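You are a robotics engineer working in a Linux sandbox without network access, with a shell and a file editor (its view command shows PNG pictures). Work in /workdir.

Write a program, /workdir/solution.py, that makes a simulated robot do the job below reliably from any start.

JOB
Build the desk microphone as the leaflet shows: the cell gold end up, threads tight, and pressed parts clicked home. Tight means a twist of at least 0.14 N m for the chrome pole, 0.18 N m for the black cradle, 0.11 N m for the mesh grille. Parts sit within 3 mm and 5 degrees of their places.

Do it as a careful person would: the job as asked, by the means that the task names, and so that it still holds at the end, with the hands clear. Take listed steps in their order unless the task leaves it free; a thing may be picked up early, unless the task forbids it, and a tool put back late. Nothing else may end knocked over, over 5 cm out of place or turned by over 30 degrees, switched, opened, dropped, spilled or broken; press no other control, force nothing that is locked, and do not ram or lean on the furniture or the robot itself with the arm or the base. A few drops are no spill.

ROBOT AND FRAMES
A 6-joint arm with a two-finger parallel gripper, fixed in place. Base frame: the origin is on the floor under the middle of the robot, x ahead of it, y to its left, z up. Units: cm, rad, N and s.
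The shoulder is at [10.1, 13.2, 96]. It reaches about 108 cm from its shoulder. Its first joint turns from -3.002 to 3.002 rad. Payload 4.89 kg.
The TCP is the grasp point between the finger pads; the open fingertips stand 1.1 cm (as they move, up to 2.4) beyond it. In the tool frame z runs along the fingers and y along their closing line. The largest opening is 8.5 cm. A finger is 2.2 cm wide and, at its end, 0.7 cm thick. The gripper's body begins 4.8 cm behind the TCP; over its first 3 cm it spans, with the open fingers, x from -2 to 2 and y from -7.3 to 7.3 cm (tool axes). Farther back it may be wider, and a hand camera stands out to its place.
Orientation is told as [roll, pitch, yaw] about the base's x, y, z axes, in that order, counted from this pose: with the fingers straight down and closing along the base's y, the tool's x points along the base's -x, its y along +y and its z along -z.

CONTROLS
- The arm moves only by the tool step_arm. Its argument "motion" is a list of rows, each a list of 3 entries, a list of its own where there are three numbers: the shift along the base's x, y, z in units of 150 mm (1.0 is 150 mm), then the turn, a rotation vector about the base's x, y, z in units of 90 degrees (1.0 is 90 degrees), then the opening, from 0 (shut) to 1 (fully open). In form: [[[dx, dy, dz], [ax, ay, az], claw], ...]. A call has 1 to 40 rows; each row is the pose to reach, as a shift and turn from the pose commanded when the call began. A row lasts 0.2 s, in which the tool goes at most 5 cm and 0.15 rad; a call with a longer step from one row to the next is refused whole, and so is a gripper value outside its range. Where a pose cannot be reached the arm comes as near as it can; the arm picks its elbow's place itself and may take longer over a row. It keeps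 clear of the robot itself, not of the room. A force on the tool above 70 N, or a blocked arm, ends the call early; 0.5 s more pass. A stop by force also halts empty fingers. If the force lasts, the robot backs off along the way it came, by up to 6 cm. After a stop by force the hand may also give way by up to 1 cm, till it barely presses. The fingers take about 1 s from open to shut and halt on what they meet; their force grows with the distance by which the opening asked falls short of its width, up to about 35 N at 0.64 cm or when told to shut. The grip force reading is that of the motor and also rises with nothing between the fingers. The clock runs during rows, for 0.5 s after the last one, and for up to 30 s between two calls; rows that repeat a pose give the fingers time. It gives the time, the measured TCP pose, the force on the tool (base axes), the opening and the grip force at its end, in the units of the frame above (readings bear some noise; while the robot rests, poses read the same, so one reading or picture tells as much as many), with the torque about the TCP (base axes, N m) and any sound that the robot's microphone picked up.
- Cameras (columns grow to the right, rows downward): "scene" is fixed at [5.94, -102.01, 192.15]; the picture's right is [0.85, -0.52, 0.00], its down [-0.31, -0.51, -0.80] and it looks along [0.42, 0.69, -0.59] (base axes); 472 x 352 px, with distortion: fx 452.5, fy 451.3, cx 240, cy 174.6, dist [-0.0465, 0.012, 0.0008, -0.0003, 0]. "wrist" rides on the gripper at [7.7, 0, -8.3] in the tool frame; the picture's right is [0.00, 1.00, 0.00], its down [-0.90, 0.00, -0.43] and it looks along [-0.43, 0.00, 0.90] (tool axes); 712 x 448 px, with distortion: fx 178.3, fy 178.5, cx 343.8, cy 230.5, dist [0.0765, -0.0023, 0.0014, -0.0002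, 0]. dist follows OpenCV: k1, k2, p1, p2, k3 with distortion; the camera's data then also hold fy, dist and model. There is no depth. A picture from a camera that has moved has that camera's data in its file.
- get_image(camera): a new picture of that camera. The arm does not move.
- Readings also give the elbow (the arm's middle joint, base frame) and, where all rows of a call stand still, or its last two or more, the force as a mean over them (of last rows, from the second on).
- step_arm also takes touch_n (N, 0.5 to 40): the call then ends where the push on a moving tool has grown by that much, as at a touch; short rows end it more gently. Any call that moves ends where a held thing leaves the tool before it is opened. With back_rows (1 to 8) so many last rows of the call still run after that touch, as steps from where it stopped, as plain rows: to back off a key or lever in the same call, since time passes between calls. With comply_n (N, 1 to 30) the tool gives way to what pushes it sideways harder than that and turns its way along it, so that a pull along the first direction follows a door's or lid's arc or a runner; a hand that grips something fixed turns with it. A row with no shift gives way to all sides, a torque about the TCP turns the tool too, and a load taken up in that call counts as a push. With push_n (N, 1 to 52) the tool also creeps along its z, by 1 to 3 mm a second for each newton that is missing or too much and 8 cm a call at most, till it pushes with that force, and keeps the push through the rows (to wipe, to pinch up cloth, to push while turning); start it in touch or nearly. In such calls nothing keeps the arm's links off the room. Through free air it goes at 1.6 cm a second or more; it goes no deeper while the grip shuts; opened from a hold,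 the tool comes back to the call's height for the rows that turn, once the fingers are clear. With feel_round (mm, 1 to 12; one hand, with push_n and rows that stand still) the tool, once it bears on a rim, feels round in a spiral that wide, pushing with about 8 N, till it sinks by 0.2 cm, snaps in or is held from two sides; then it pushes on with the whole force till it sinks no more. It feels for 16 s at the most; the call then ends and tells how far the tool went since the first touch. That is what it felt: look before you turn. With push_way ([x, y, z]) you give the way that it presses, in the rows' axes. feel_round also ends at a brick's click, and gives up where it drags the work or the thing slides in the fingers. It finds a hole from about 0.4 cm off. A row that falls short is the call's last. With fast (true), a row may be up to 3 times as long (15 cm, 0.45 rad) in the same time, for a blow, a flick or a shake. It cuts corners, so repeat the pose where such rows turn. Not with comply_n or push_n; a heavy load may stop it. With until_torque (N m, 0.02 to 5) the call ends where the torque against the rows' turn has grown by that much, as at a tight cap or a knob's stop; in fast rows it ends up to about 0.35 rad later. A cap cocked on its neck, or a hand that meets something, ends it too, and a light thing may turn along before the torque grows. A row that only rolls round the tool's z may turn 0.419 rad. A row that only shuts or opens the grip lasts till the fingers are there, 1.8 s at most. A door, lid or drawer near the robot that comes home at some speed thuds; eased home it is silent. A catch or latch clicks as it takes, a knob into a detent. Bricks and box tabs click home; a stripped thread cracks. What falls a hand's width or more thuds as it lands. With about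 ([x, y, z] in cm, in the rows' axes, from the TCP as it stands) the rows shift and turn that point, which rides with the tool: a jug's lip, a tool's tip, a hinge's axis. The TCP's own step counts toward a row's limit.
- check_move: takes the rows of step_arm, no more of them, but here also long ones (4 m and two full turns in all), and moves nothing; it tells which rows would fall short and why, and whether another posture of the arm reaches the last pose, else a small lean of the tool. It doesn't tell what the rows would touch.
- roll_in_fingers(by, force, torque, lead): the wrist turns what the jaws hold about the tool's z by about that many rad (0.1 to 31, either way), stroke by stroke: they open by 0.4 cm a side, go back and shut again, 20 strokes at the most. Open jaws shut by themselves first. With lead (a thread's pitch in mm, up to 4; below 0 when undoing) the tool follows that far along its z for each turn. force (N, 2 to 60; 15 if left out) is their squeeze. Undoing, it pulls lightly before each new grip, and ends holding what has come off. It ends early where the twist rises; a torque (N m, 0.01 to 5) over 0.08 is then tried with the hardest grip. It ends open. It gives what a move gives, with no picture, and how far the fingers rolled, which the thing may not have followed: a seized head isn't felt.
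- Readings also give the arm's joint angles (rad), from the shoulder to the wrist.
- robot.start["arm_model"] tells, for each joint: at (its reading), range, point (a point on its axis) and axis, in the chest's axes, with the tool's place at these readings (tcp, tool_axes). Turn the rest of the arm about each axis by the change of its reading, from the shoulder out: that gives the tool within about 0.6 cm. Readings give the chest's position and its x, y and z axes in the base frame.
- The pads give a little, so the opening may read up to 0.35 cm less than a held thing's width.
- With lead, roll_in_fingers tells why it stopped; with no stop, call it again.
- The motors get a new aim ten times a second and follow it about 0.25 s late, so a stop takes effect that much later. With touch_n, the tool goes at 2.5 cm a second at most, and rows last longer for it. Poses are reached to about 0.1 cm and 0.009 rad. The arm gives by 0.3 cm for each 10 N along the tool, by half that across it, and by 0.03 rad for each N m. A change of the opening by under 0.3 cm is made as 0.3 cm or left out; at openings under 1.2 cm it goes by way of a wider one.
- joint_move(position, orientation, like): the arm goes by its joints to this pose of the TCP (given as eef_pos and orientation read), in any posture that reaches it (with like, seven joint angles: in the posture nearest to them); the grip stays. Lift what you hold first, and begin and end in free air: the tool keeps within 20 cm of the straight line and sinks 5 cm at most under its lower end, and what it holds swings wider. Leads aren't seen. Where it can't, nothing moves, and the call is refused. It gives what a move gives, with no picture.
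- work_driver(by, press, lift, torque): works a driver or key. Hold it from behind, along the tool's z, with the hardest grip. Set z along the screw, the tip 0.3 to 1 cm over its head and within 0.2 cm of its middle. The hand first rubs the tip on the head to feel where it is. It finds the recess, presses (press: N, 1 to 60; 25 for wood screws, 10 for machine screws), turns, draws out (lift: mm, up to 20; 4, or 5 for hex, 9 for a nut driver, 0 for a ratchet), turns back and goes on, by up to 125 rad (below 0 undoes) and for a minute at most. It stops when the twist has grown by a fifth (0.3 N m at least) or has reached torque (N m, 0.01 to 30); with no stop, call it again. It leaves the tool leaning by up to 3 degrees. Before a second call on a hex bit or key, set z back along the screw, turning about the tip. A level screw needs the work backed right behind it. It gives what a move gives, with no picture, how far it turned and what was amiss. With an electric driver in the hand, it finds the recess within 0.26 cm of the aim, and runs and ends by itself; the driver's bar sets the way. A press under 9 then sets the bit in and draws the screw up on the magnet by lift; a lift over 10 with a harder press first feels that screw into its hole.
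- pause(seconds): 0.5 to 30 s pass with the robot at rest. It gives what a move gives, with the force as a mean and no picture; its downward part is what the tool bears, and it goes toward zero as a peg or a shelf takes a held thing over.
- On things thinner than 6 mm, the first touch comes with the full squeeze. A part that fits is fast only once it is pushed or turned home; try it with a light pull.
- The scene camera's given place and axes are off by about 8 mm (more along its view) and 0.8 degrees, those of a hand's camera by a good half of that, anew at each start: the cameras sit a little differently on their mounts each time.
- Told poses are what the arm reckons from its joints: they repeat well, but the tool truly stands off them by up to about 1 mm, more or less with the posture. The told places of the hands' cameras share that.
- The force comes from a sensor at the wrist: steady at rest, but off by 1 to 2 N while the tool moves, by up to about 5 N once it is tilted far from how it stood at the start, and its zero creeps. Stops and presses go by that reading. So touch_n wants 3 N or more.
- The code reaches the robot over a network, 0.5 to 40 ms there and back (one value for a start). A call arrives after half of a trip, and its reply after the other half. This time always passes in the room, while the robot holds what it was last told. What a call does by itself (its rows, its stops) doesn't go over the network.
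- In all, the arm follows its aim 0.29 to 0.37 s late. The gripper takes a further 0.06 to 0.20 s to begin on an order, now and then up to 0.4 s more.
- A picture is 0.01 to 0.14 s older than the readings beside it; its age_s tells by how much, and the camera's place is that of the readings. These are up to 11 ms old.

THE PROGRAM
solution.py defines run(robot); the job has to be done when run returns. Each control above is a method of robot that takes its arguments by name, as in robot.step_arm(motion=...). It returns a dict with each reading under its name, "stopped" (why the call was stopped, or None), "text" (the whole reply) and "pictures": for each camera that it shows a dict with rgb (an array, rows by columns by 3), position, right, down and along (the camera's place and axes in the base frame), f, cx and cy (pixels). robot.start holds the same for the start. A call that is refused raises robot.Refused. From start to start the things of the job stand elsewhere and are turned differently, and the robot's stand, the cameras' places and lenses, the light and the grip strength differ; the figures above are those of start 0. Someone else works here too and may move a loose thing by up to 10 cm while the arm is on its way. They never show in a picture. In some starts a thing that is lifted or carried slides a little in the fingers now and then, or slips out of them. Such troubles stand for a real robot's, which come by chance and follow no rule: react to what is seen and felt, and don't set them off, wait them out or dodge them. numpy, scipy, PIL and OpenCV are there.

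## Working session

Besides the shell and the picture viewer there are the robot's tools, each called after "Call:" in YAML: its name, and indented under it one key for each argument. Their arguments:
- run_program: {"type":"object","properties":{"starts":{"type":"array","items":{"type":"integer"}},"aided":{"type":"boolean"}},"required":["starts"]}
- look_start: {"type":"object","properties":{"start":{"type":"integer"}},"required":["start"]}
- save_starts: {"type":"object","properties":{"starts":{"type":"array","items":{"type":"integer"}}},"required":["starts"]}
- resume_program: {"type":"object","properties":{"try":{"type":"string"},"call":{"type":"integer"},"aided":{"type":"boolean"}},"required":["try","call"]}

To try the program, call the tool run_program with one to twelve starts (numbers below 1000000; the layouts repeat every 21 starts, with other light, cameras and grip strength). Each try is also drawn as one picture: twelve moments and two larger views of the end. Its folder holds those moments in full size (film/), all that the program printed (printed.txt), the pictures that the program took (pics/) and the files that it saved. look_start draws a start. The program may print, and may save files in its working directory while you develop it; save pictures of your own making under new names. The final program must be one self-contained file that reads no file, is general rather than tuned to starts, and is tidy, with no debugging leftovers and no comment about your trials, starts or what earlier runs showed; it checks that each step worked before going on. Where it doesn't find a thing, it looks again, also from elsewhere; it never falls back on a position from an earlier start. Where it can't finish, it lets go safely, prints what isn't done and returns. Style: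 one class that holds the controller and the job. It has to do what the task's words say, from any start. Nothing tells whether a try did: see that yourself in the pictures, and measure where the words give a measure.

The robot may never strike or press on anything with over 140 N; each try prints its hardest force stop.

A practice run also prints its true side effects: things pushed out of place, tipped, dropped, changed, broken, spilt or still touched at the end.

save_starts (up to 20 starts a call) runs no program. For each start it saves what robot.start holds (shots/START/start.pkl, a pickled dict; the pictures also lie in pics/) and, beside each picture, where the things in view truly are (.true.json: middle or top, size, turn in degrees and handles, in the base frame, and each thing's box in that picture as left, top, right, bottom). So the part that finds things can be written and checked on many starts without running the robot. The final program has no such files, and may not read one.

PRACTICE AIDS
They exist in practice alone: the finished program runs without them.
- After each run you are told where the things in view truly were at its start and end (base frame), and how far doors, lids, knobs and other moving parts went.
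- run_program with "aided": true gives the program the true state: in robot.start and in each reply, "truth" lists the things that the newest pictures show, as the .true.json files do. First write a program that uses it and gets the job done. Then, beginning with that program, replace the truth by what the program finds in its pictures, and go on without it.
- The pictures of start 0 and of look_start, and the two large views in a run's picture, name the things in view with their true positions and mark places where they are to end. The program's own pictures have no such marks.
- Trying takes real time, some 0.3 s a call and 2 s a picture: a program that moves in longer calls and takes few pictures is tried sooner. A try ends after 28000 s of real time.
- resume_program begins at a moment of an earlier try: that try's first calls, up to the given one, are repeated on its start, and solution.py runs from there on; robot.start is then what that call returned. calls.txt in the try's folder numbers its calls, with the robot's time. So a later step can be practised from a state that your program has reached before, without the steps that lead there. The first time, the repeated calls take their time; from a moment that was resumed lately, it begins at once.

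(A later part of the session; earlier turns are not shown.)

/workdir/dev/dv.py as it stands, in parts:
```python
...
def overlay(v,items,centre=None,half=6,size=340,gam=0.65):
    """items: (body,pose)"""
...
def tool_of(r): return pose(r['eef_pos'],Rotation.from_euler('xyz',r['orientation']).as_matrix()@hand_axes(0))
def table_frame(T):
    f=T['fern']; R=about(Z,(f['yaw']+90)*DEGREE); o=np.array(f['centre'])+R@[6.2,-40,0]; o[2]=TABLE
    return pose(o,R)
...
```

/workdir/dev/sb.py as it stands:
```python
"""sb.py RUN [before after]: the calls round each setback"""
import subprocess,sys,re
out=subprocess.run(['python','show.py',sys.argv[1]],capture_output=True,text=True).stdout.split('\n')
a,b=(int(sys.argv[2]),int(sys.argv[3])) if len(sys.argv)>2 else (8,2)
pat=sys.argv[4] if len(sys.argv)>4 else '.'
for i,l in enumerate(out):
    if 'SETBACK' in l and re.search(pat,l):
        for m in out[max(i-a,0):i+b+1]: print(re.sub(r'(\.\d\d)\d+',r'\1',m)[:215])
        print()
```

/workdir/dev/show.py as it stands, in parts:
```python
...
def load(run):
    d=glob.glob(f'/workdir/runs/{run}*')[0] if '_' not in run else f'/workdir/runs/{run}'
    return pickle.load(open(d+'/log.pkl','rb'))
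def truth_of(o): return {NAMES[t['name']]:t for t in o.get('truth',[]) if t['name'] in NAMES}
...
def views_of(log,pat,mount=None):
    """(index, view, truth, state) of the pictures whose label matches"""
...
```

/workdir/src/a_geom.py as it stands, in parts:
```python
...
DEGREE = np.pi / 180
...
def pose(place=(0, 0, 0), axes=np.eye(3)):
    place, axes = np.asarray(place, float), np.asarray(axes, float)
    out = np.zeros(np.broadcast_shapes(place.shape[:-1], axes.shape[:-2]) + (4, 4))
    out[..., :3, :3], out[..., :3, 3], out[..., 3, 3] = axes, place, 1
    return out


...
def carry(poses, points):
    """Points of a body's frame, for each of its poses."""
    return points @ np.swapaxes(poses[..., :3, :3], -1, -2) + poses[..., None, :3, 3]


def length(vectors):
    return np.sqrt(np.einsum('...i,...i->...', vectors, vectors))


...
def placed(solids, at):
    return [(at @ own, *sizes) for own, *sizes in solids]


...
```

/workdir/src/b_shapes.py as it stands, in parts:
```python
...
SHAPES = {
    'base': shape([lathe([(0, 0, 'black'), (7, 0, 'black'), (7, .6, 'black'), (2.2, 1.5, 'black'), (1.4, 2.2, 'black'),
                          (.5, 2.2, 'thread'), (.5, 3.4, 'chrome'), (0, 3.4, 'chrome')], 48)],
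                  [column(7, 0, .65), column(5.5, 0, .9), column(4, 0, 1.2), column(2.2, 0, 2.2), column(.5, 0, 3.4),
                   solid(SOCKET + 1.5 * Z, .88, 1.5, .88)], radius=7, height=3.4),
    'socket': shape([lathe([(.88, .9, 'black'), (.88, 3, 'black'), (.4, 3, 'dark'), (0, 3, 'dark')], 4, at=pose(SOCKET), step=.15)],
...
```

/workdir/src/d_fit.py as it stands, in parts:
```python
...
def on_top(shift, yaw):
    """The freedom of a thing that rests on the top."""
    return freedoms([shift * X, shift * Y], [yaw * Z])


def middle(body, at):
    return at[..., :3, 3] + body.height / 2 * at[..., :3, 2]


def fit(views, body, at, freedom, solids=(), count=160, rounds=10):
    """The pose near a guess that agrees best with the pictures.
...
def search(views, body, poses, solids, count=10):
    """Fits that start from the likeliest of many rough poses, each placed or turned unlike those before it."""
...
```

Call:
run_program:
  starts: [60,62,63,68,74,70,71,72,73,65,66,67]
  aided: true

```text
start 60: the program ran to its end; ended at 1966 s after 735 calls; force stops 0; side effects: none; picture: runs/031_start60/film.png
truly, at the start (base frame, cm): round stand base middle [89.0, 12.6, 81.7], turned -154.0 degrees; red damping ring middle [82.5, 0.0, 80.4], turned 7.0 degrees; green cell middle [94.6, -10.9, 82.5], turned -169.0 degrees; chrome pole middle [95.0, -2.4, 81.1], turned -106.0 degrees; black cradle middle [84.0, 26.4, 82.1], turned -179.0 degrees; microphone barrel middle [84.2, 43.0, 81.9], turned -114.0 degrees; gold topped capsule middle [83.2, 34.4, 81.5], turned 139.0 degrees; mesh grille middle [93.5, 27.8, 82.6], turned -87.0 degrees; pop shield middle [87.8, -13.7, 92.1], turned 0.0 degrees
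truly, at the end (base frame, cm): round stand base middle [88.8, 12.6, 81.7], turned -154.0 degrees; red damping ring middle [88.9, 12.6, 88.7], turned 3.0 degrees; chrome pole middle [88.8, 12.6, 86.2], turned 99.0 degrees; black cradle middle [88.8, 12.6, 91.2], turned -47.0 degrees; microphone barrel middle [88.8, 12.6, 95.2], turned 178.0 degrees; mesh grille middle [88.8, 12.6, 100.6], turned 78.0 degrees; pop shield middle [83.9, 10.1, 93.1], turned 26.0 degrees
truly, parts that move: top sideboard drawer slides from 0 (shut) to 308 (open) mm: 0 at the start, 0 to 0 on the way, 0 at the end; left sideboard door turns from 0 (shut) to 108 (open) degrees: 0 at the start, 0 to 0 on the way, 0 at the end
barrel: the barrel has slipped
The microphone is built.
calls 612 pics 122 cpu 169 wall 1209

start 62: the program ran to its end; ended at 2026 s after 749 calls; force stops 0; side effects: none; picture: runs/031_start62/film.png
truly, at the start (base frame, cm): round stand base middle [80.1, 16.9, 81.7], turned -87.0 degrees; red damping ring middle [87.5, -10.2, 80.4], turned -136.0 degrees; green cell middle [74.3, -12.2, 82.5], turned -90.0 degrees; chrome pole middle [77.5, -20.1, 81.1], turned 176.0 degrees; black cradle middle [76.3, 28.5, 82.1], turned -85.0 degrees; microphone barrel middle [76.1, 37.9, 81.9], turned 80.0 degrees; gold topped capsule middle [71.9, 48.2, 81.5], turned 22.0 degrees; mesh grille middle [83.5, 30.1, 82.1], turned 35.0 degrees; pop shield middle [78.7, -5.9, 92.1], turned 1.0 degrees; oak parts block middle [78.7, -0.7, 81.1], turned -89.0 degrees
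truly, at the end (base frame, cm): round stand base middle [80.0, 16.8, 81.7], turned -88.0 degrees; red damping ring middle [80.1, 16.8, 88.7], turned -168.0 degrees; chrome pole middle [80.0, 16.8, 86.2], turned 44.0 degrees; black cradle middle [80.0, 16.8, 91.2], turned 7.0 degrees; microphone barrel middle [80.0, 16.8, 95.2], turned 176.0 degrees; mesh grille middle [80.0, 16.8, 100.6], turned -17.0 degrees; pop shield middle [80.2, 11.3, 93.1], turned 92.0 degrees; oak parts block middle [78.6, -0.7, 81.1], turned -89.0 degrees
truly, parts that move: top sideboard drawer slides from 0 (shut) to 308 (open) mm: 0 at the start, 0 to 0 on the way, 0 at the end; left sideboard door turns from 0 (shut) to 108 (open) degrees: 0 at the start, 0 to 0 on the way, 0 at the end
ring: the ring has slipped
grille: the grille has slipped
The microphone is built.
calls 619 pics 128 cpu 195 wall 1269

start 63: the program ran to its end; ended at 1840 s after 704 calls; force stops 0; side effects: mk grille on the floor; picture: runs/031_start63/film.png
truly, at the start (base frame, cm): round stand base middle [78.6, 12.9, 81.7], turned -103.0 degrees; red damping ring middle [70.6, -0.2, 80.4], turned 167.0 degrees; green cell middle [84.7, -0.9, 82.5], turned -77.0 degrees; chrome pole middle [89.2, -16.2, 81.1], turned 122.0 degrees; black cradle middle [81.7, 26.4, 82.1], turned 34.0 degrees; microphone barrel middle [85.1, 41.7, 81.9], turned -100.0 degrees; gold topped capsule middle [73.6, 25.5, 81.5], turned 141.0 degrees; mesh grille middle [74.4, 49.1, 82.1], turned 155.0 degrees; pop shield middle [76.3, -9.8, 92.1], turned 1.0 degrees
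truly, at the end (base frame, cm): round stand base middle [78.6, 13.0, 81.7], turned -103.0 degrees; red damping ring middle [78.6, 13.1, 88.7], turned -176.0 degrees; chrome pole middle [78.6, 13.0, 86.2], turned 14.0 degrees; black cradle middle [78.6, 13.0, 91.2], turned 134.0 degrees; microphone barrel middle [78.6, 13.0, 95.2], turned 178.0 degrees; gold topped capsule middle [78.6, 13.0, 100.2], turned 141.0 degrees; mesh grille middle [-6.5, 29.0, 2.2], turned 117.0 degrees; pop shield middle [76.3, -9.8, 92.1], turned 1.0 degrees; oak parts block middle [76.3, -4.6, 81.1], turned -89.0 degrees
truly, parts that move: top sideboard drawer slides from 0 (shut) to 308 (open) mm: 0 at the start, 0 to 0 on the way, 0 at the end; left sideboard door turns from 0 (shut) to 108 (open) degrees: 0 at the start, 0 to 0 on the way, 0 at the end
grille: the grille has slipped
grille: there is no room for a close look
grille: there is no room for a close look
grille: there is no room for a close look
grille: there is no room for a close look
grille: there is no room for a close look
grille: there is no room for a close look
grille: there is no room for a close look
Not done: grille, shield.
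calls 546 pics 157 cpu 220 wall 1204

start 68: the program ran to its end; ended at 1884 s after 689 calls; force stops 0; side effects: none; picture: runs/031_start68/film.png
truly, at the start (base frame, cm): round stand base middle [83.0, 17.3, 81.7], turned 11.0 degrees; red damping ring middle [88.3, 4.0, 80.4], turned -19.0 degrees; green cell middle [77.2, 5.1, 82.5], turned 178.0 degrees; chrome pole middle [74.6, -4.9, 81.1], turned 100.0 degrees; black cradle middle [78.9, 33.1, 82.1], turned -79.0 degrees; microphone barrel middle [86.2, 41.6, 81.9], turned 12.0 degrees; gold topped capsule middle [76.3, 40.7, 81.5], turned 143.0 degrees; mesh grille middle [88.2, 32.0, 82.1], turned 47.0 degrees; pop shield middle [81.6, -9.0, 92.1], turned 1.0 degrees
truly, at the end (base frame, cm): round stand base middle [83.1, 17.3, 81.7], turned 12.0 degrees; red damping ring middle [83.1, 17.3, 88.7], turned -22.0 degrees; chrome pole middle [83.1, 17.3, 86.2], turned 105.0 degrees; black cradle middle [83.1, 17.3, 91.2], turned 50.0 degrees; microphone barrel middle [83.1, 17.3, 95.2], turned -114.0 degrees; mesh grille middle [83.1, 17.3, 100.6], turned -35.0 degrees; pop shield middle [88.5, 18.5, 93.1], turned -166.0 degrees
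truly, parts that move: top sideboard drawer slides from 0 (shut) to 308 (open) mm: 0 at the start, 0 to 0 on the way, 0 at the end; left sideboard door turns from 0 (shut) to 108 (open) degrees: 0 at the start, 0 to 0 on the way, 0 at the end
The microphone is built.
calls 585 pics 104 cpu 149 wall 1133

start 74: the program ran to its end; ended at 3020 s after 1048 calls; force stops 0; side effects: none; picture: runs/031_start74/film.png
truly, at the start (base frame, cm): round stand base middle [78.2, 10.6, 81.7], turned 14.0 degrees; red damping ring middle [85.2, -10.0, 80.4], turned -109.0 degrees; green cell middle [78.9, -2.2, 82.5], turned -27.0 degrees; chrome pole middle [71.5, -9.9, 81.1], turned -50.0 degrees; black cradle middle [74.6, 24.2, 82.1], turned -74.0 degrees; microphone barrel middle [69.8, 41.4, 81.9], turned -31.0 degrees; gold topped capsule middle [73.3, 32.2, 81.5], turned -21.0 degrees; mesh grille middle [82.5, 32.7, 82.1], turned 97.0 degrees; pop shield middle [77.9, -17.7, 92.1], turned -1.0 degrees
truly, at the end (base frame, cm): round stand base middle [78.4, 10.6, 81.7], turned 13.0 degrees; red damping ring middle [78.5, 10.6, 88.7], turned -113.0 degrees; chrome pole middle [78.4, 10.6, 86.2], turned 1.0 degrees; black cradle middle [78.4, 10.6, 91.2], turned 45.0 degrees; microphone barrel middle [78.4, 10.6, 95.2], turned -173.0 degrees; mesh grille middle [78.4, 10.6, 100.6], turned 127.0 degrees; pop shield middle [75.0, -29.1, 81.6], turned -180.0 degrees; oak parts block middle [78.0, -12.5, 81.1], turned -91.0 degrees
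truly, parts that move: top sideboard drawer slides from 0 (shut) to 308 (open) mm: 0 at the start, 0 to 0 on the way, 0 at the end; left sideboard door turns from 0 (shut) to 108 (open) degrees: 0 at the start, 0 to 0 on the way, 0 at the end
grille: the grille has slipped
shield: the shield has slipped
shield: the shield cannot be got at
shield: the shield cannot be got at
shield: the shield cannot be got at
shield: the shield cannot be got at
shield: the shield cannot be got at
shield: the shield cannot be got at
shield: the shield cannot be got at
Not done: shield.
calls 798 pics 248 cpu 337 wall 1613

start 70: the program ran to its end; ended at 1933 s after 737 calls; force stops 0; side effects: none; picture: runs/031_start70/film.png
truly, at the start (base frame, cm): round stand base middle [88.0, 11.9, 81.7], turned -82.0 degrees; red damping ring middle [94.9, -24.3, 80.4], turned -153.0 degrees; green cell middle [91.3, -14.2, 82.5], turned 22.0 degrees; chrome pole middle [99.0, -11.3, 81.1], turned 28.0 degrees; black cradle middle [82.7, 25.0, 82.1], turned -175.0 degrees; microphone barrel middle [93.0, 37.1, 81.9], turned -167.0 degrees; gold topped capsule middle [83.8, 38.2, 81.5], turned 96.0 degrees; mesh grille middle [91.2, 28.6, 82.6], turned -86.0 degrees; pop shield middle [84.8, -15.6, 92.1], turned -7.0 degrees; oak parts block middle [85.5, -10.5, 81.1], turned -97.0 degrees
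truly, at the end (base frame, cm): round stand base middle [88.0, 11.8, 81.7], turned -82.0 degrees; red damping ring middle [88.1, 11.8, 88.7], turned -146.0 degrees; chrome pole middle [88.0, 11.8, 86.2], turned 35.0 degrees; black cradle middle [88.0, 11.8, 91.2], turned -36.0 degrees; microphone barrel middle [88.0, 11.8, 95.2], turned -67.0 degrees; mesh grille middle [88.0, 11.8, 100.6], turned 83.0 degrees; pop shield middle [88.8, 6.3, 93.1], turned 98.0 degrees
truly, parts that move: top sideboard drawer slides from 0 (shut) to 308 (open) mm: 0 at the start, 0 to 0 on the way, 0 at the end; left sideboard door turns from 0 (shut) to 108 (open) degrees: 0 at the start, 0 to 0 on the way, 0 at the end
barrel: the barrel cannot be got at
The microphone is built.
calls 612 pics 125 cpu 181 wall 1226

start 71: the program ran to its end; ended at 1777 s after 648 calls; force stops 0; side effects: none; picture: runs/031_start71/film.png
truly, at the start (base frame, cm): round stand base middle [79.6, 3.2, 81.7], turned -96.0 degrees; red damping ring middle [71.9, -12.5, 80.4], turned 172.0 degrees; green cell middle [87.2, -7.5, 82.5], turned 66.0 degrees; chrome pole middle [79.7, -10.5, 81.1], turned -162.0 degrees; black cradle middle [74.7, 23.3, 82.1], turned -37.0 degrees; microphone barrel middle [85.2, 29.2, 81.9], turned 106.0 degrees; gold topped capsule middle [85.4, 15.0, 81.5], turned -151.0 degrees; mesh grille middle [75.0, 35.5, 82.1], turned 148.0 degrees; pop shield middle [78.9, -28.1, 92.1], turned -5.0 degrees
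truly, at the end (base frame, cm): round stand base middle [79.6, 3.0, 81.7], turned -96.0 degrees; red damping ring middle [79.6, 3.0, 88.7], turned 171.0 degrees; chrome pole middle [79.6, 3.0, 86.2], turned 29.0 degrees; black cradle middle [79.6, 3.0, 91.2], turned 91.0 degrees; microphone barrel middle [79.6, 3.0, 95.2], turned -110.0 degrees; mesh grille middle [79.6, 3.0, 100.6], turned -1.0 degrees; pop shield middle [79.1, -2.4, 93.1], turned 84.0 degrees
truly, parts that move: top sideboard drawer slides from 0 (shut) to 308 (open) mm: 0 at the start, 0 to 0 on the way, 0 at the end; left sideboard door turns from 0 (shut) to 108 (open) degrees: 0 at the start, 0 to 0 on the way, 0 at the end
The microphone is built.
calls 552 pics 96 cpu 124 wall 1101

start 72: the program ran to its end; ended at 656 s after 217 calls; force stops 0; side effects: mk pole on the floor; picture: runs/031_start72/film.png
truly, at the start (base frame, cm): round stand base middle [84.4, 10.0, 81.7], turned -99.0 degrees; red damping ring middle [92.1, -11.8, 80.4], turned 162.0 degrees; green cell middle [79.5, -18.9, 82.5], turned -125.0 degrees; chrome pole middle [78.9, -10.0, 81.1], turned -86.0 degrees; black cradle middle [81.9, 48.6, 82.1], turned -177.0 degrees; microphone barrel middle [86.0, 40.9, 81.9], turned -167.0 degrees; gold topped capsule middle [85.9, 22.6, 81.5], turned 178.0 degrees; mesh grille middle [87.0, 32.4, 82.1], turned -147.0 degrees; pop shield middle [84.8, -13.1, 92.1], turned -4.0 degrees
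truly, at the end (base frame, cm): round stand base middle [84.4, 10.0, 81.7], turned -99.0 degrees; red damping ring middle [92.1, -11.8, 80.4], turned 162.0 degrees; green cell middle [79.5, -18.9, 82.5], turned -125.0 degrees; chrome pole middle [45.0, -4.1, 1.1], turned 98.0 degrees; black cradle middle [81.9, 48.6, 82.1], turned -177.0 degrees; microphone barrel middle [86.0, 40.9, 81.9], turned -167.0 degrees; gold topped capsule middle [85.9, 22.6, 81.5], turned 178.0 degrees; mesh grille middle [87.0, 32.4, 82.1], turned -147.0 degrees; pop shield middle [84.8, -13.1, 92.1], turned -4.0 degrees
truly, parts that move: top sideboard drawer slides from 0 (shut) to 308 (open) mm: 0 at the start, 0 to 0 on the way, 0 at the end
pole: the pole has slipped
pole: there is no room for a close look
pole: there is no room for a close look
pole: there is no room for a close look
pole: there is no room for a close look
pole: there is no room for a close look
pole: there is no room for a close look
pole: there is no room for a close look
Not done: pole, ring, cradle, barrel, cell, capsule, grille, shield.
calls 125 pics 91 cpu 220 wall 790

start 73: the program ran to its end; ended at 1922 s after 719 calls; force stops 0; side effects: none; picture: runs/031_start73/film.png
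truly, at the start (base frame, cm): round stand base middle [81.7, 15.3, 81.7], turned 67.0 degrees; red damping ring middle [94.5, -7.4, 80.4], turned -178.0 degrees; green cell middle [102.1, -19.1, 82.5], turned -146.0 degrees; chrome pole middle [75.4, -8.3, 81.1], turned -136.0 degrees; black cradle middle [76.2, -0.9, 82.1], turned 70.0 degrees; microphone barrel middle [80.1, 40.9, 81.9], turned -103.0 degrees; gold topped capsule middle [86.4, 38.7, 81.5], turned 11.0 degrees; mesh grille middle [88.0, 29.3, 82.1], turned 65.0 degrees; pop shield middle [83.0, -17.3, 92.1], turned -2.0 degrees
truly, at the end (base frame, cm): round stand base middle [81.7, 15.2, 81.7], turned 67.0 degrees; red damping ring middle [81.7, 15.3, 88.7], turned -162.0 degrees; chrome pole middle [81.7, 15.2, 86.2], turned -60.0 degrees; black cradle middle [81.7, 15.2, 91.2], turned -137.0 degrees; microphone barrel middle [81.7, 15.2, 95.2], turned -92.0 degrees; mesh grille middle [81.7, 15.2, 100.6], turned -40.0 degrees; pop shield middle [83.8, 20.3, 93.1], turned -112.0 degrees
truly, parts that move: top sideboard drawer slides from 0 (shut) to 308 (open) mm: 0 at the start, 0 to 0 on the way, 0 at the end; left sideboard door turns from 0 (shut) to 108 (open) degrees: 0 at the start, 0 to 0 on the way, 0 at the end
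ring: the fingers have not got hold of the ring
The microphone is built.
calls 597 pics 122 cpu 173 wall 1211

start 65: the program ran to its end; ended at 1492 s after 563 calls; force stops 0; side effects: none; picture: runs/031_start65/film.png
truly, at the start (base frame, cm): round stand base middle [79.8, 6.3, 81.7], turned -87.0 degrees; red damping ring middle [91.4, -16.1, 80.4], turned 16.0 degrees; green cell middle [70.0, -18.6, 82.5], turned -65.0 degrees; chrome pole middle [91.0, -27.1, 81.1], turned -110.0 degrees; black cradle middle [84.1, 28.9, 82.1], turned 128.0 degrees; microphone barrel middle [74.7, 32.4, 81.9], turned 179.0 degrees; gold topped capsule middle [73.2, 24.1, 81.5], turned -44.0 degrees; mesh grille middle [84.0, 18.8, 82.1], turned -109.0 degrees; pop shield middle [76.6, -22.6, 92.1], turned 0.0 degrees
truly, at the end (base frame, cm): round stand base middle [80.0, 6.4, 81.7], turned -87.0 degrees; red damping ring middle [80.0, 6.4, 88.7], turned 21.0 degrees; chrome pole middle [80.0, 6.4, 86.2], turned -44.0 degrees; black cradle middle [80.0, 6.4, 91.2], turned -120.0 degrees; microphone barrel middle [80.0, 6.4, 95.2], turned -92.0 degrees; gold topped capsule middle [80.0, 6.4, 100.2], turned -45.0 degrees; mesh grille middle [82.5, 19.5, 82.2], turned -112.0 degrees; pop shield middle [76.6, -22.6, 92.1], turned 0.0 degrees; leaflet middle [99.6, 10.7, 93.3], turned -88.0 degrees; fern middle [93.0, 48.0, 91.9], turned -90.0 degrees
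truly, parts that move: top sideboard drawer slides from 0 (shut) to 308 (open) mm: 0 at the start, 0 to 0 on the way, 0 at the end; left sideboard door turns from 0 (shut) to 108 (open) degrees: 0 at the start, 0 to 0 on the way, 0 at the end
grille: the grille has slipped
  File "solution.py", line 1455, in assemble
    self.survey(name)
    ~~~~~~~~~~~^^^^^^
  File "solution.py", line 1036, in survey
    skipped = [name] * (self.offered and name != 'shield')
              ~~~~~~~^~~~~~~~~~~~~~~~~~~~~~~~~~~~~~~~~~~~~
TypeError: can't multiply sequence by non-int of type 'numpy.bool'

calls 475 pics 87 cpu 123 wall 962

start 66: the program ran to its end; ended at 1798 s after 668 calls; force stops 0; side effects: none; picture: runs/031_start66/film.png
truly, at the start (base frame, cm): round stand base middle [78.6, 15.8, 81.7], turned -97.0 degrees; red damping ring middle [88.4, -8.4, 80.4], turned 175.0 degrees; green cell middle [71.6, 2.9, 82.5], turned -18.0 degrees; chrome pole middle [82.6, 2.0, 81.1], turned 119.0 degrees; black cradle middle [74.5, 29.1, 82.1], turned 121.0 degrees; microphone barrel middle [79.4, 39.2, 81.9], turned 174.0 degrees; gold topped capsule middle [71.5, 37.0, 81.5], turned -89.0 degrees; mesh grille middle [82.0, 29.1, 82.1], turned 114.0 degrees; pop shield middle [78.5, -17.4, 92.1], turned 1.0 degrees
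truly, at the end (base frame, cm): round stand base middle [78.8, 15.7, 81.7], turned -97.0 degrees; red damping ring middle [78.7, 15.7, 88.7], turned -148.0 degrees; chrome pole middle [78.8, 15.7, 86.2], turned 2.0 degrees; black cradle middle [78.8, 15.7, 91.2], turned -145.0 degrees; microphone barrel middle [78.8, 15.7, 95.2], turned 171.0 degrees; mesh grille middle [78.8, 15.7, 100.6], turned 36.0 degrees; pop shield middle [78.1, 10.3, 93.1], turned 82.0 degrees
truly, parts that move: top sideboard drawer slides from 0 (shut) to 308 (open) mm: 0 at the start, 0 to 0 on the way, 0 at the end; left sideboard door turns from 0 (shut) to 108 (open) degrees: 0 at the start, 0 to 0 on the way, 0 at the end
The microphone is built.
calls 564 pics 104 cpu 134 wall 1102

start 67: the program ran to its end; ended at 1668 s after 624 calls; force stops 0; side effects: none; picture: runs/031_start67/film.png
truly, at the start (base frame, cm): round stand base middle [84.7, 16.6, 81.7], turned -87.0 degrees; red damping ring middle [76.6, 2.8, 80.4], turned -116.0 degrees; green cell middle [82.9, 0.1, 82.5], turned 140.0 degrees; chrome pole middle [90.9, 3.2, 81.1], turned 102.0 degrees; black cradle middle [88.6, 33.4, 82.1], turned -5.0 degrees; microphone barrel middle [79.8, 28.8, 84.3], turned -71.0 degrees; gold topped capsule middle [82.6, 35.0, 81.5], turned 90.0 degrees; mesh grille middle [80.3, 43.2, 82.1], turned 114.0 degrees; pop shield middle [78.8, -16.2, 92.1], turned -1.0 degrees
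truly, at the end (base frame, cm): round stand base middle [85.0, 16.5, 81.7], turned -87.0 degrees; red damping ring middle [85.0, 16.4, 88.7], turned -115.0 degrees; chrome pole middle [85.0, 16.5, 86.2], turned -80.0 degrees; black cradle middle [85.0, 16.5, 91.2], turned -173.0 degrees; microphone barrel middle [85.0, 16.5, 95.2], turned -71.0 degrees; mesh grille middle [85.0, 16.5, 100.6], turned 53.0 degrees; pop shield middle [85.3, 11.0, 93.1], turned 92.0 degrees
truly, parts that move: top sideboard drawer slides from 0 (shut) to 308 (open) mm: 0 at the start, 0 to 0 on the way, 0 at the end; left sideboard door turns from 0 (shut) to 108 (open) degrees: 0 at the start, 0 to 0 on the way, 0 at the end
The microphone is built.
calls 528 pics 96 cpu 122 wall 1063
```

```bash
cd /workdir/dev; cat drops.py; python drops.py 031; for r in 63 72; do python sb.py 031_start$r 5 1 slipped; done
```

```text
from show import *
for d in sorted(sum((glob.glob(f'/workdir/runs/{r}_*') for r in sys.argv[1:]),[])):
    try: log=pickle.load(open(d+'/log.pkl','rb'))
    except Exception: continue
    pend=None; B=None
    for n,kw,o,w,st in log:
        if n=='step_arm' and 'left the tool' in o['text'] and st.get('held'):
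            if pend: print(pend[1],'unseen')
            pend=(st['held'],'%s %-7s at %s %-22s w %.1f ->'%(d[-11:],st['held'],np.round(np.array(o['eef_pos'])-[0,0,80]),'/'.join(w[-2:]),o['opening']),np.array(o['eef_pos']))
        if n=='get_image':
            T=truth_of(o); B=T.get('base',B)
            if pend and pend[0] in T:
                t=T[pend[0]]; print(pend[1],np.round(np.array(t['centre'])-[0,0,80],1),'tilt',t['tilt'],'moved %.0f'%length((t['centre']-pend[2])[:2]),'from base %.1f'%length(np.subtract(t['centre'],B['centre'])[:2])); pend=None
    if pend: print(pend[1],'unseen')
031_start60 barrel  at [84. 42.  6.] take/glide             w 0.0 -> [84.3 42.9  1.9] tilt 90 moved 1 from base 30.6
031_start62 ring    at [ 86. -15.   6.] set_down/travel        w 0.0 -> [ 85.6 -14.4   0.4] tilt 0 moved 0 from base 31.8
031_start62 grille  at [82. 31. 18.] set_down/travel        w 0.2 -> [81.7 42.1  2.2] tilt 90 moved 11 from base 25.2
031_start63 grille  at [70. 46. 16.] set_down/travel        w 1.2 -> [ -6.5  29.  -77.8] tilt 90 moved 79 from base 86.6
031_start65 grille  at [79. 21. 29.] offer/travel           w 1.2 -> unseen
031_start72 pole    at [73. -3.  9.] set_down/travel        w 0.0 -> [ 45.   -4.1 -78.9] tilt 90 moved 28 from base 41.8
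031_start74 grille  at [78. 30.  8.] set_down/travel        w 2.1 -> [80.1 27.7  2.6] tilt 0 moved 2 from base 17.2
031_start74 shield  at [ 78. -17.   9.] take/glide             w 0.0 -> [ 75.  -29.1   1.6] tilt 85 moved 13 from base 39.8
551 fer/fetch/shift/take/close_on/settle/glide 4  t1456 [73.49 50.84 87.09] q6 1.72 F [1.5, 0.6, -1.5] Tz -0.06 w 6.03 
552 fer/fetch/shift/take/close_on/feel_towards 16 touch_n=4 t1460 [74.4  49.15 82.96] q6 1.70 F [1.5, -0.1, -1.6] Tz -0.02 w 6.03 
553 ille)/offer/fetch/shift/take/close_on/grip 1  t1462 [74.4  49.15 82.98] q6 1.70 F [1.6, -0.1, -1.3] Tz -0.03 w 4.29 
554 (grille)/offer/fetch/shift/take/glide 6  t1463 [74.39 49.14 85.94] q6 1.70 F [1.2, 0.3, -2.2] Tz -0.02 w 4.29 
555 (grille)/offer/fetch/shift/set_down/travel 23  t1465 [70.37 46.29 96.32] q6 1.70 F [1.9, 0.1, -1.5] Tz -0.06 w 1.19 heard: thud | row 6: the held thing left the tool
555 (grille)/offer/fetch/shift/set_down/travel SETBACK ('the grille has slipped',)
556 (grille)/survey/tour/travel 16  t1470 [ 63.43  25.48 107.66] q6 0.20 F [-0.6, -2.0, -1.1] Tz 0.26 w 8.53 

56 fer/fetch/shift/take/close_on/feel_towards 13 touch_n=4 t170 [78.36 -9.96 83.17] q6 -2.19 F [1.0, -1.5, 1.2] Tz 0.13 w 3.92 
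57 pole)/offer/fetch/shift/take/close_on/grip 1  t171 [78.36 -9.97 83.18] q6 -2.19 F [1.6, -1.7, 1.5] Tz 0.17 w 2.15 
58 (pole)/offer/fetch/shift/take/glide 6  t173 [78.32 -9.95 86.21] q6 -2.19 F [1.0, -1.1, -0.4] Tz 0.09 w 2.15 
59 (pole)/offer/fetch/shift/set_down/travel 23  t178 [74.16 -7.33 87.73] q6 -0.06 F [1.9, -2.0, 0.3] Tz 0.34 w 2.15 
60 (pole)/offer/fetch/shift/set_down/travel 23  t183 [72.85 -3.1  88.62] q6 2.26 F [1.4, -1.5, 1.5] Tz 0.34 w 0.0 heard: thud | row 20: the held thing left the tool
60 (pole)/offer/fetch/shift/set_down/travel SETBACK ('the pole has slipped',)
61 (pole)/survey/tour/travel 23  t189 [ 73.08  12.6  104.4 ] q6 1.17 F [1.5, -1.4, 2.0] Tz 0.27 w 8.53 
```

View /workdir/runs/031_start72/film.png

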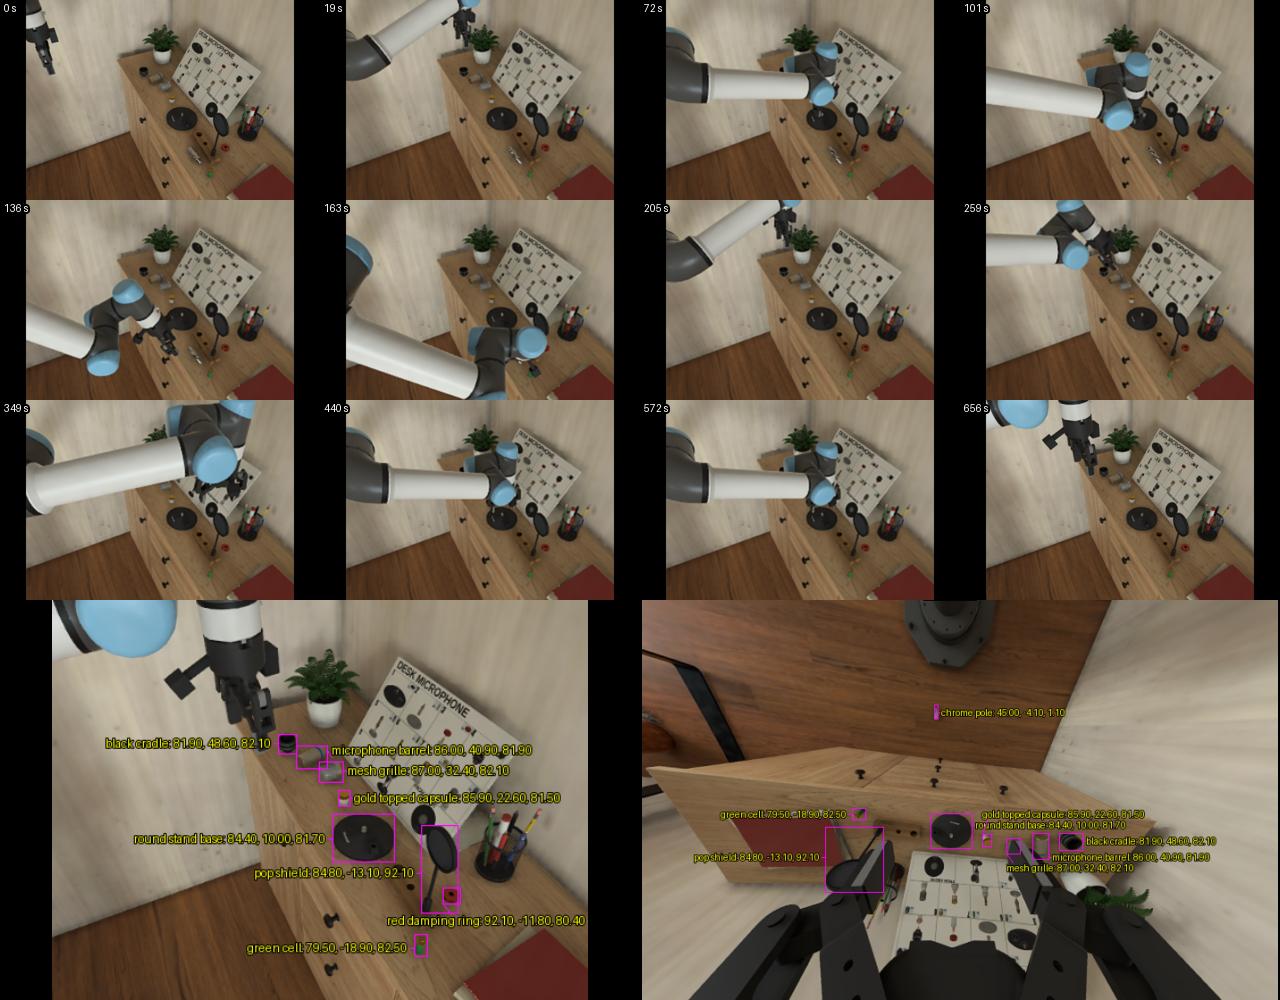

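```bash
cd /workdir/dev; ls ../runs | sed 's/_.*//' | uniq -c | tail -14; cat > t42.py <<'E'
"""every drop: height, distance from the front edge, where it ended"""
from show import *
for d in sorted(sum((glob.glob(f'/workdir/runs/{r}_*') for r in sys.argv[1:]),[])):
    try: log=pickle.load(open(d+'/log.pkl','rb'))
    except Exception: continue
    F=None
    for n,kw,o,w,st in log:
        if n=='get_image':
            T=truth_of(o)
            if 'fern' in T: F=np.linalg.inv(table_frame(T)@pose((-10.7-20.7,0,0))); break
    if F is None: continue
    edge=lambda p: carry(F,np.array([p],float))[0,0]
    pend=None
    for n,kw,o,w,st in log:
        if n=='step_arm' and 'left the tool' in o['text'] and st.get('held'):
            if pend: print(pend[1],'unseen')
            at=tool_of(o)@np.linalg.inv(st['hold']); c=middle(SHAPES[st['held']],at); low=carry(at,SHAPES[st['held']].faces[:,:3])[:,2].min()-80
            pend=(st['held'],'%s %-7s low %4.1f edge %4.1f tilt %3.0f pitch %2.0f %-16s ->'%(d[-11:],st['held'],low,edge(c),np.arccos(at[2,2].clip(-1,1))/DEGREE,np.arccos(-tool_of(o)[2,2].clip(-1,1))/DEGREE,'/'.join(w[-2:])),c)
        if n=='get_image':
            T=truth_of(o)
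            if pend and pend[0] in T:
                t=T[pend[0]]; print(pend[1],'z %.1f'%(t['centre'][2]-80),'tilt',t['tilt'],'moved %.0f'%length((t['centre']-pend[2])[:2]),'edge %.1f'%edge(t['centre'])); pend=None
    if pend: print(pend[1],'unseen')
E
python t42.py 02? 03? 2>&1 | tail -50
```

```text
      1 018
      1 019
      1 020
      1 021
      1 022
      1 023
      1 024
      3 025
     12 026
      1 027
      2 028
      1 029
     12 030
     12 031
Traceback (most recent call last):
  File "/workdir/dev/t42.py", line 7, in <module>
    for n,kw,o,w,st in log:
        ^^^^^^^^^^^
ValueError: not enough values to unpack (expected 5, got 3)
```

```bash
cd /workdir/dev; python t42.py 025 026 027 028 029 030 031 2>&1 | tail -50; cat slides.py
```

```text
026_start40 pole    low  5.9 edge  5.6 tilt   0 pitch  0 offer/travel     -> z 3.9 tilt 0 moved 1 edge 4.6
026_start45 pole    low  5.9 edge 13.0 tilt   0 pitch  0 offer/travel     -> z 3.9 tilt 0 moved 2 edge 13.5
026_start45 pole    low  5.9 edge 12.5 tilt   0 pitch  0 offer/travel     -> z 3.9 tilt 0 moved 2 edge 12.8
026_start48 pole    low  6.0 edge 11.8 tilt   1 pitch  2 offer/travel     -> z -78.9 tilt 90 moved 21 edge -9.4
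028_start52 barrel  low  3.0 edge  7.3 tilt  90 pitch 26 take/glide       -> z 1.9 tilt 90 moved 2 edge 7.3
028_start52 grille  low 12.9 edge 15.4 tilt  90 pitch 15 set_down/travel  -> z 2.2 tilt 90 moved 6 edge 16.0
029_start53 pole    low 21.5 edge 21.2 tilt   0 pitch 55 set_down/travel  -> z 3.9 tilt 0 moved 1 edge 20.4
030_start60 barrel  low  3.0 edge  4.1 tilt  90 pitch 45 take/glide       -> z 1.9 tilt 90 moved 3 edge 5.9
030_start61 pole    low  3.1 edge  9.5 tilt  90 pitch 26 take/glide       -> z 1.1 tilt 90 moved 3 edge 10.1
030_start62 ring    low  7.6 edge 18.4 tilt   4 pitch 13 set_down/travel  -> z 1.5 tilt 90 moved 1 edge 17.8
030_start63 pole    low  8.6 edge 21.0 tilt   8 pitch 45 set_down/travel  -> z 1.1 tilt 90 moved 6 edge 15.9
030_start63 cradle  low 13.8 edge 12.5 tilt   1 pitch  0 offer/travel     -> z 2.4 tilt 90 moved 12 edge 19.3
031_start60 barrel  low  3.2 edge  6.2 tilt  90 pitch  0 take/glide       -> z 1.9 tilt 90 moved 0 edge 6.5
031_start62 ring    low  3.0 edge 17.6 tilt   0 pitch 12 set_down/travel  -> z 0.4 tilt 0 moved 0 edge 17.8
031_start62 grille  low 14.9 edge 15.1 tilt  92 pitch  5 set_down/travel  -> z 2.2 tilt 90 moved 11 edge 13.9
031_start63 grille  low 13.4 edge  2.6 tilt  90 pitch 25 set_down/travel  -> z -77.8 tilt 90 moved 79 edge -74.3
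031_start65 grille  low 26.0 edge 10.7 tilt   0 pitch  0 offer/travel     -> unseen
031_start72 pole    low  4.7 edge  1.8 tilt   0 pitch 65 set_down/travel  -> z -78.9 tilt 90 moved 30 edge -27.8
031_start74 grille  low  4.4 edge 11.6 tilt  16 pitch 41 set_down/travel  -> z 2.6 tilt 0 moved 2 edge 12.3
031_start74 shield  low  3.8 edge 10.2 tilt   0 pitch 38 take/glide       -> z 1.6 tilt 85 moved 12 edge 7.2
"""slides.py RUN... : true in-hand motion of held parts, and things moved by themselves"""
from show import *
for run in [os.path.basename(d) for a in sys.argv[1:] for d in sorted(glob.glob(f'/workdir/runs/{a}*'))]:
    log=load(run); k=0; prev={}; ref=None; last=None; carried=0
    for n,kw,o,w,st in log:
        if n not in('get_image','step_arm'): continue
        k+=1
        if n!='step_arm': continue
        T=truth_of(o); tool=tool_of(o); held=st.get('held'); lab='/'.join(w).replace('assemble','')[-34:]
        for nm,t in T.items():
            c=np.array(t['centre'])
            if nm in prev and nm!=held and length(c-prev[nm][0])>.4 and not (nm in st['built']):
                print(run,k,lab,'MOVED',nm,prev[nm][0],c,'tilt',prev[nm][1],t['tilt'],'tcp',tool[:3,3],extra(o))
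        if held and held in T and last is not None and held in prev and 'screw' not in lab and 'press' not in lab:
            a=(prev[held][0]-last[:3,3])@last[:3,:3]; b=(np.array(T[held]['centre'])-tool[:3,3])@tool[:3,:3]
            if length((b-a)[[0,2]])>.25: print(run,k,lab,held,'slid',np.round(10*(b-a),1),'gravity',np.round(-tool[2,:3],1),'tilt',prev[held][1],T[held]['tilt'],'w',o['opening'],extra(o))
        prev.update({nm:(np.array(t['centre']),t['tilt']) for nm,t in T.items()}); last=tool
```

```bash
cd /workdir/dev; python sb.py 031_start73 12 1; python sb.py 031_start70 5 1; python show.py 031_start66 "ring.*(close_on/grip|take/glide)" | cut -c1-200
```

```text
166 (ring)/offer/fetch/inspect/study/travel 21  t468 [90.6  -7.47 86.25] q6 -0.25 F [-1.4, 0.4, -0.1] Tz 0.02 w 6.05 
168 (ring)/offer/fetch/inspect/study/travel 6  t470 [90.73 -6.49 86.23] q6 0.03 F [-1.6, 0.4, -0.3] Tz 0.05 w 6.05 
170 (ring)/offer/fetch/inspect/study/travel 6  t472 [91.13 -5.55 86.21] q6 0.29 F [-1.5, 0.3, -0.3] Tz 0.07 w 6.05 
171 (ring)/offer/fetch/inspect FIT ring moved [ 0. -0.  0.] 1.9deg err [-0.  -0.5  0.5] tilt 0 col 2.86 lin 0.62 area 2005
171 (ring)/offer/fetch/inspect FIT ring moved [ 1.2 -0.5 -0.7] 10.8deg err [ 1.2 -1.  -0.2] tilt 0 col 2.98 lin 0.65 area 1861
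172 ng)/offer/fetch/shift/take/approach/travel 15  t482 [93.57 -7.61 84.83] q6 -0.44 F [-0.9, 0.3, 0.1] Tz 0.01 w 4.95 
173 ring)/offer/fetch/shift/take/confirm/refit FIT ring moved [0.3 0.1 0. ] 0.0deg err [ 0.2 -0.4  0.5] tilt 0 col 2.99 lin 0.59 area 1041
174 fer/fetch/shift/take/close_on/settle/glide 4  t484 [93.7  -7.62 84.38] q6 -0.45 F [-0.9, 1.0, -0.2] Tz -0.01 w 4.95 
175 fer/fetch/shift/take/close_on/feel_towards 10 touch_n=4 t486 [94.01 -7.5  82.66] q6 -0.44 F [-0.8, 0.5, -0.1] Tz 0.01 w 4.95 
176 ring)/offer/fetch/shift/take/close_on/grip 1  t488 [94.01 -7.5  82.69] q6 -0.44 F [-1.1, 0.1, 0.2] Tz 0.03 w 2.75 
177 ring)/offer/fetch/shift/take/close_on/grip 1  t489 [94.01 -7.5  82.69] q6 -0.44 F [-1.0, 0.8, -0.4] Tz 0.0 w 4.95 
178 ing)/offer/fetch/shift/take/close_on/glide 5  t491 [93.72 -7.65 84.38] q6 -0.45 F [-0.7, 0.5, -0.3] Tz 0.0 w 4.95 
178 (ring)/offer/fetch/shift/take/close_on SETBACK ('the fingers have not got hold of the ring',)
179 (ring)/survey/tour/travel 23  t497 [ 72.08  22.68 109.9 ] q6 0.12 F [-1.5, 0.4, -0.8] Tz 0.01 w 8.51 

360 (barrel)/offer/fetch/inspect/study/travel 18  t950 [92.79 33.   87.65] q6 -1.49 F [-2.5, 1.4, 0.5] Tz -0.19 w 6.0 
362 (barrel)/offer/fetch/inspect/study/travel 17  t954 [89.41 34.98 87.65] q6 -0.28 F [-3.1, 0.0, 0.6] Tz -0.15 w 6.0 
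364 (barrel)/offer/fetch/inspect/study/travel 17  t958 [89.37 38.96 87.72] q6 0.84 F [-2.0, -0.4, 1.6] Tz 0.09 w 6.0 
365 (barrel)/offer/fetch/inspect FIT barrel moved [8.  7.6 0. ] 5.5deg err [ -8.5 -39.7  24. ] tilt 90 col 0.01 lin 0.20 area 5078
365 (barrel)/offer/fetch/inspect FIT barrel moved [16.  14.3 15.4] 41.4deg err [  7.4 -25.5  39.4] tilt 90 col 0.88 lin 0.23 area 3168
365 (barrel)/offer/fetch/shift SETBACK ('the barrel cannot be got at',)
366 (barrel)/survey/tour/travel 23  t967 [ 70.54  21.52 107.84] q6 0.18 F [-3.2, 0.6, 0.7] Tz -0.07 w 8.52 

193 ring)/offer/fetch/shift/take/close_on/grip 1  t539 [88.26 -8.39 82.89] q6 -0.26 F [-0.4, -0.2, 0.6] Tz -0.02 w 2.89 
194 (ring)/offer/fetch/shift/take/glide 6  t541 [88.24 -8.37 85.78] q6 -0.26 F [0.1, 0.1, -1.5] Tz -0.01 w 2.89 
214 (ring)/offer/fetch/take/close_on/grip 1  t589 [82.89  1.64 82.67] q6 1.45 F [-0.3, 0.1, 1.1] Tz 0.01 w 2.85 
222 (ring)/offer/fetch/take/close_on/grip 1  t604 [82.85  1.62 82.62] q6 -0.12 F [-0.8, 0.3, 0.6] Tz 0.03 w 2.85 
223 (ring)/offer/fetch/take/glide 6  t606 [82.86  1.65 85.56] q6 -0.12 F [-0.3, 0.0, -1.0] Tz 0.01 w 2.85 
```

```bash
cd /workdir/dev; for r in 60 62 63 68 74 70 71 73 65 66 67; do python show.py 031_start$r "inspect|confirm" | grep FIT | awk -v r=$r '{print r, $0}' | python -c "
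import sys,re
for l in sys.stdin:
    m=re.search(r'err \[(.*?)\]',l)
    e=[float(x) for x in m.group(1).split()] if m else [0]
    q=re.search(r'col (\S+) lin (\S+)',l); c,n=map(float,q.groups())
    if (max(map(abs,e))>2.5 and 'base' not in l) or c+8*n<3.2 or n<.27: print(l.strip()[:190])
"; done
```

```text
60 71 pole)/offer/fetch/shift/take/confirm/refit FIT pole moved [0.5 1.8 0. ] 0.5deg err [-0.1  3.   0. ] tilt 90 col 2.36 lin 0.41 area 879
60 354 rrel)/offer/fetch/shift/take/confirm/refit FIT barrel moved [-2.3  0.2  0. ] 1.3deg err [-3.8  1.4  0. ] tilt 90 col 1.99 lin 0.35 area 3706
60 389 (barrel)/offer/fetch/inspect FIT barrel moved [0.4 0.1 0. ] 0.4deg err [-1.3  2.6  0. ] tilt 90 col 1.63 lin 0.43 area 10063
60 389 (barrel)/offer/fetch/inspect FIT barrel moved [-0.  -0.1 -0.8] 5.9deg err [-1.4  2.6 -0.8] tilt 90 col 1.57 lin 0.43 area 9015
60 392 rrel)/offer/fetch/shift/take/confirm/refit FIT barrel moved [-1.6  0.7  0. ] 3.3deg err [-2.9  3.4  0. ] tilt 90 col 1.88 lin 0.39 area 3489
60 408 (barrel)/offer/fetch/inspect FIT barrel moved [0.4 0.8 0. ] 0.9deg err [-1.2  2.6  0. ] tilt 90 col 1.47 lin 0.44 area 8595
60 411 rrel)/offer/fetch/shift/take/confirm/refit FIT barrel moved [-2.4 -0.6  0. ] 0.4deg err [-3.6  2.   0. ] tilt 90 col 2.10 lin 0.34 area 3211
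60 601 (grille)/offer/fetch/inspect FIT grille moved [-2.2 -7.8  1.8] 39.5deg err [-2.5 -7.2  2.3] tilt 0 col 2.22 lin 0.27 area 7691
60 710 eld)/offer/fetch_shield/take/confirm/refit FIT shield moved [11.8  5.7  0. ] 7.7deg err [11.7  6.6  0.5] tilt 0 col 2.27 lin 0.46 area 1783
62 719 eld)/offer/fetch_shield/take/confirm/refit FIT shield moved [5.3 2.  0. ] 4.6deg err [5.3 3.  0.5] tilt 0 col 2.26 lin 0.52 area 1725
63 224 (cradle)/offer/fetch/inspect FIT cradle moved [-8.  8.  0.] 11.3deg err [ 13.7 -13.3   3. ] tilt 0 col -0.18 lin 0.21 area 7066
63 224 (cradle)/offer/fetch/inspect FIT cradle moved [-13.   10.9  -0. ] 45.3deg err [ 0.7 -2.4  3. ] tilt 0 col 1.75 lin 0.28 area 7482
63 226 adle)/offer/fetch/shift/take/confirm/refit FIT cradle moved [-0.9 -5.7  0. ] 5.7deg err [-0.2 -8.1  3. ] tilt 0 col 1.76 lin 0.41 area 2149
68 50 pole)/offer/fetch/shift/take/confirm/refit FIT pole moved [  3.  -10.8   0. ] 1.2deg err [  3.6 -10.5   0. ] tilt 90 col 1.96 lin 0.46 area 704
74 350 rrel)/offer/fetch/shift/take/confirm/refit FIT barrel moved [0.  3.2 0. ] 1.6deg err [-0.7  3.8  0. ] tilt 90 col 1.85 lin 0.49 area 3522
74 741 (shield)/offer/fetch_shield/inspect FIT shield moved [0.  1.5 0. ] 0.3deg err [ 4.6  0.7 -8. ] tilt 85 col 2.16 lin 0.36 area 10395
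74 791 (shield)/offer/fetch_shield/inspect FIT shield moved [4.5 3.  0. ] 2.0deg err [ 4.9  4.  -8. ] tilt 85 col 2.12 lin 0.31 area 9406
74 841 (shield)/offer/fetch_shield/inspect FIT shield moved [ 2.1 -8.   0. ] 0.1deg err [ 3.1  0.1 -8. ] tilt 85 col 2.17 lin 0.36 area 9870
74 891 (shield)/offer/fetch_shield/inspect FIT shield moved [ 3. -3.  0.] 0.1deg err [ 3.7  0.5 -8. ] tilt 85 col 2.26 lin 0.35 area 9843
74 942 (shield)/offer/fetch_shield/inspect FIT shield moved [-0.4  3.2  0. ] 0.0deg err [ 4.7  0.2 -8. ] tilt 85 col 2.10 lin 0.35 area 9198
74 993 (shield)/offer/fetch_shield/inspect FIT shield moved [-1.5  3.2  0. ] 0.5deg err [ 3.4  0.4 -8. ] tilt 85 col 1.98 lin 0.35 area 9385
74 1044 (shield)/offer/fetch_shield/inspect FIT shield moved [2.4 1.6 0. ] 0.5deg err [ 3.5  1.9 -8. ] tilt 85 col 2.22 lin 0.35 area 9799
74 1044 (shield)/offer/fetch_shield/inspect FIT shield moved [-2.7 -1.3  5.2] 27.3deg err [ 0.9  0.6 -2.8] tilt 85 col 2.71 lin 0.51 area 12951
70 365 (barrel)/offer/fetch/inspect FIT barrel moved [8.  7.6 0. ] 5.5deg err [ -8.5 -39.7  24. ] tilt 90 col 0.01 lin 0.20 area 5078
70 365 (barrel)/offer/fetch/inspect FIT barrel moved [16.  14.3 15.4] 41.4deg err [  7.4 -25.5  39.4] tilt 90 col 0.88 lin 0.23 area 3168
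70 394 (barrel)/offer/fetch/inspect FIT barrel moved [  9.8  15.3 -14.6] 35.4deg err [  9.4  15.2 -14.6] tilt 90 col 1.84 lin 0.26 area 3277
70 396 rrel)/offer/fetch/shift/take/confirm/refit FIT barrel moved [5.9 4.  0. ] 2.0deg err [5.5 3.9 0. ] tilt 90 col 0.74 lin 0.30 area 1830
71 493 ille)/offer/fetch/shift/take/confirm/refit FIT grille moved [ 3.1 -5.3  0. ] 3.2deg err [ 3.2 -5.6  0.5] tilt 90 col 1.89 lin 0.47 area 1872
71 515 (grille)/offer/fetch/take/confirm/refit FIT grille moved [ 0.9 -1.7  0. ] 0.0deg err [ 1.2 -2.8  0.5] tilt 0 col 2.50 lin 0.41 area 1943
73 590 (grille)/offer/fetch/take/confirm/refit FIT grille moved [-0.2 -1.1  0. ] 0.0deg err [ 0.7 -2.6  0.5] tilt 0 col 2.24 lin 0.40 area 2272
65 48 (pole)/offer/fetch/inspect FIT pole moved [3.3 3.1 1.6] 38.2deg err [2.8 4.5 1.6] tilt 90 col 2.43 lin 0.41 area 1623
65 69 (pole)/offer/fetch/inspect FIT pole moved [ 0.3  1.  -1.5] 1.0deg err [ 0.5  3.  -1. ] tilt 0 col 2.13 lin 0.46 area 872
66 377 rrel)/offer/fetch/shift/take/confirm/refit FIT barrel moved [0.3 1.9 0. ] 8.4deg err [1.  2.6 0. ] tilt 90 col 1.66 lin 0.48 area 3487
66 518 ille)/offer/fetch/shift/take/confirm/refit FIT grille moved [-2.3 -8.4  0. ] 2.0deg err [-0.4 -8.6  0.5] tilt 90 col 2.02 lin 0.40 area 2142
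67 472 ille)/offer/fetch/shift/take/confirm/refit FIT grille moved [ -2.3 -10.2   0. ] 5.1deg err [-0.8 -9.7  0.5] tilt 90 col 2.18 lin 0.32 area 2553
```

```bash
cd /workdir/dev; cat > t43.py <<'E'
from show import *
ims=[]
for run,pat,nm,kk in (('031_start67','grille.*shift/take/look','grille',472),('031_start68','pole.*shift/take/look','pole',50),('031_start66','grille.*shift/take/look','grille',518),('031_start63','cradle.*shift/take/look','cradle',226)):
    log=load(run); v=[v for v in views_of(log,pat) if v.k==kk][0]; th=v.st['things']; S=[o for n,a in th.items() if n!=nm for o in placed(SHAPES[n].solids,a)]
    f0=fit([v],SHAPES[nm],th[nm],on_top(.01,.002),S); f=fit([v],SHAPES[nm],th[nm],on_top(.3,.05),S)
    print(run,[(round(x.score),round(x.area),round(x.colour,2),round(x.lines,2)) for x in(f0,f)],10*(middle(SHAPES[nm],f0.at)-v.truth[nm]['centre']))
    ims+=[overlay(v,[(SHAPES[nm],f0.at)],size=300),overlay(v,[(SHAPES[nm],f.at)],centre=middle(SHAPES[nm],f0.at),size=300)]
log=load('031_start70')
for v in views_of(log,'barrel.*inspect')[:4]:
    ims.append(overlay(v,[(SHAPES['barrel'],v.st['things']['barrel'])],half=9,size=300)); print(v.k,v.at[:3,3],middle(SHAPES['barrel'],v.st['things']['barrel']),v.st['things']['fern'][:3,3])
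cv2.imwrite('/tmp/a.png',np.vstack([np.hstack(ims[i:i+4]) for i in(0,4,8)]))
E
python t43.py
```

```text
031_start67 [(6486, 2799, np.float64(1.88), np.float64(0.41)), (6497, 2553, np.float64(2.18), np.float64(0.32))] [1.05 0.09 0.5 ]
031_start68 [(2489, 729, np.float64(1.59), np.float64(0.46)), (2598, 704, np.float64(1.96), np.float64(0.46))] [0.98 0.76 0.  ]
031_start66 [(5220, 2411, np.float64(1.61), np.float64(0.47)), (5375, 2142, np.float64(2.02), np.float64(0.4))] [ 1.59 -0.62  0.5 ]
031_start63 [(4625, 2250, np.float64(1.41), np.float64(0.38)), (5336, 2149, np.float64(1.77), np.float64(0.41))] [ 0.68 -2.84  2.99]
361 [92.83 22.26 90.24] [93.03 37.01 81.9 ] [104.32  54.24  80.  ]
363 [80.21 29.53 90.27] [93.03 37.01 81.9 ] [104.32  54.24  80.  ]
365 [80.14 44.24 90.36] [93.03 37.01 81.9 ] [104.32  54.24  80.  ]
390 [93.81 26.29 95.88] [98.79 44.46 81.9 ] [104.18  54.24  80.  ]
```

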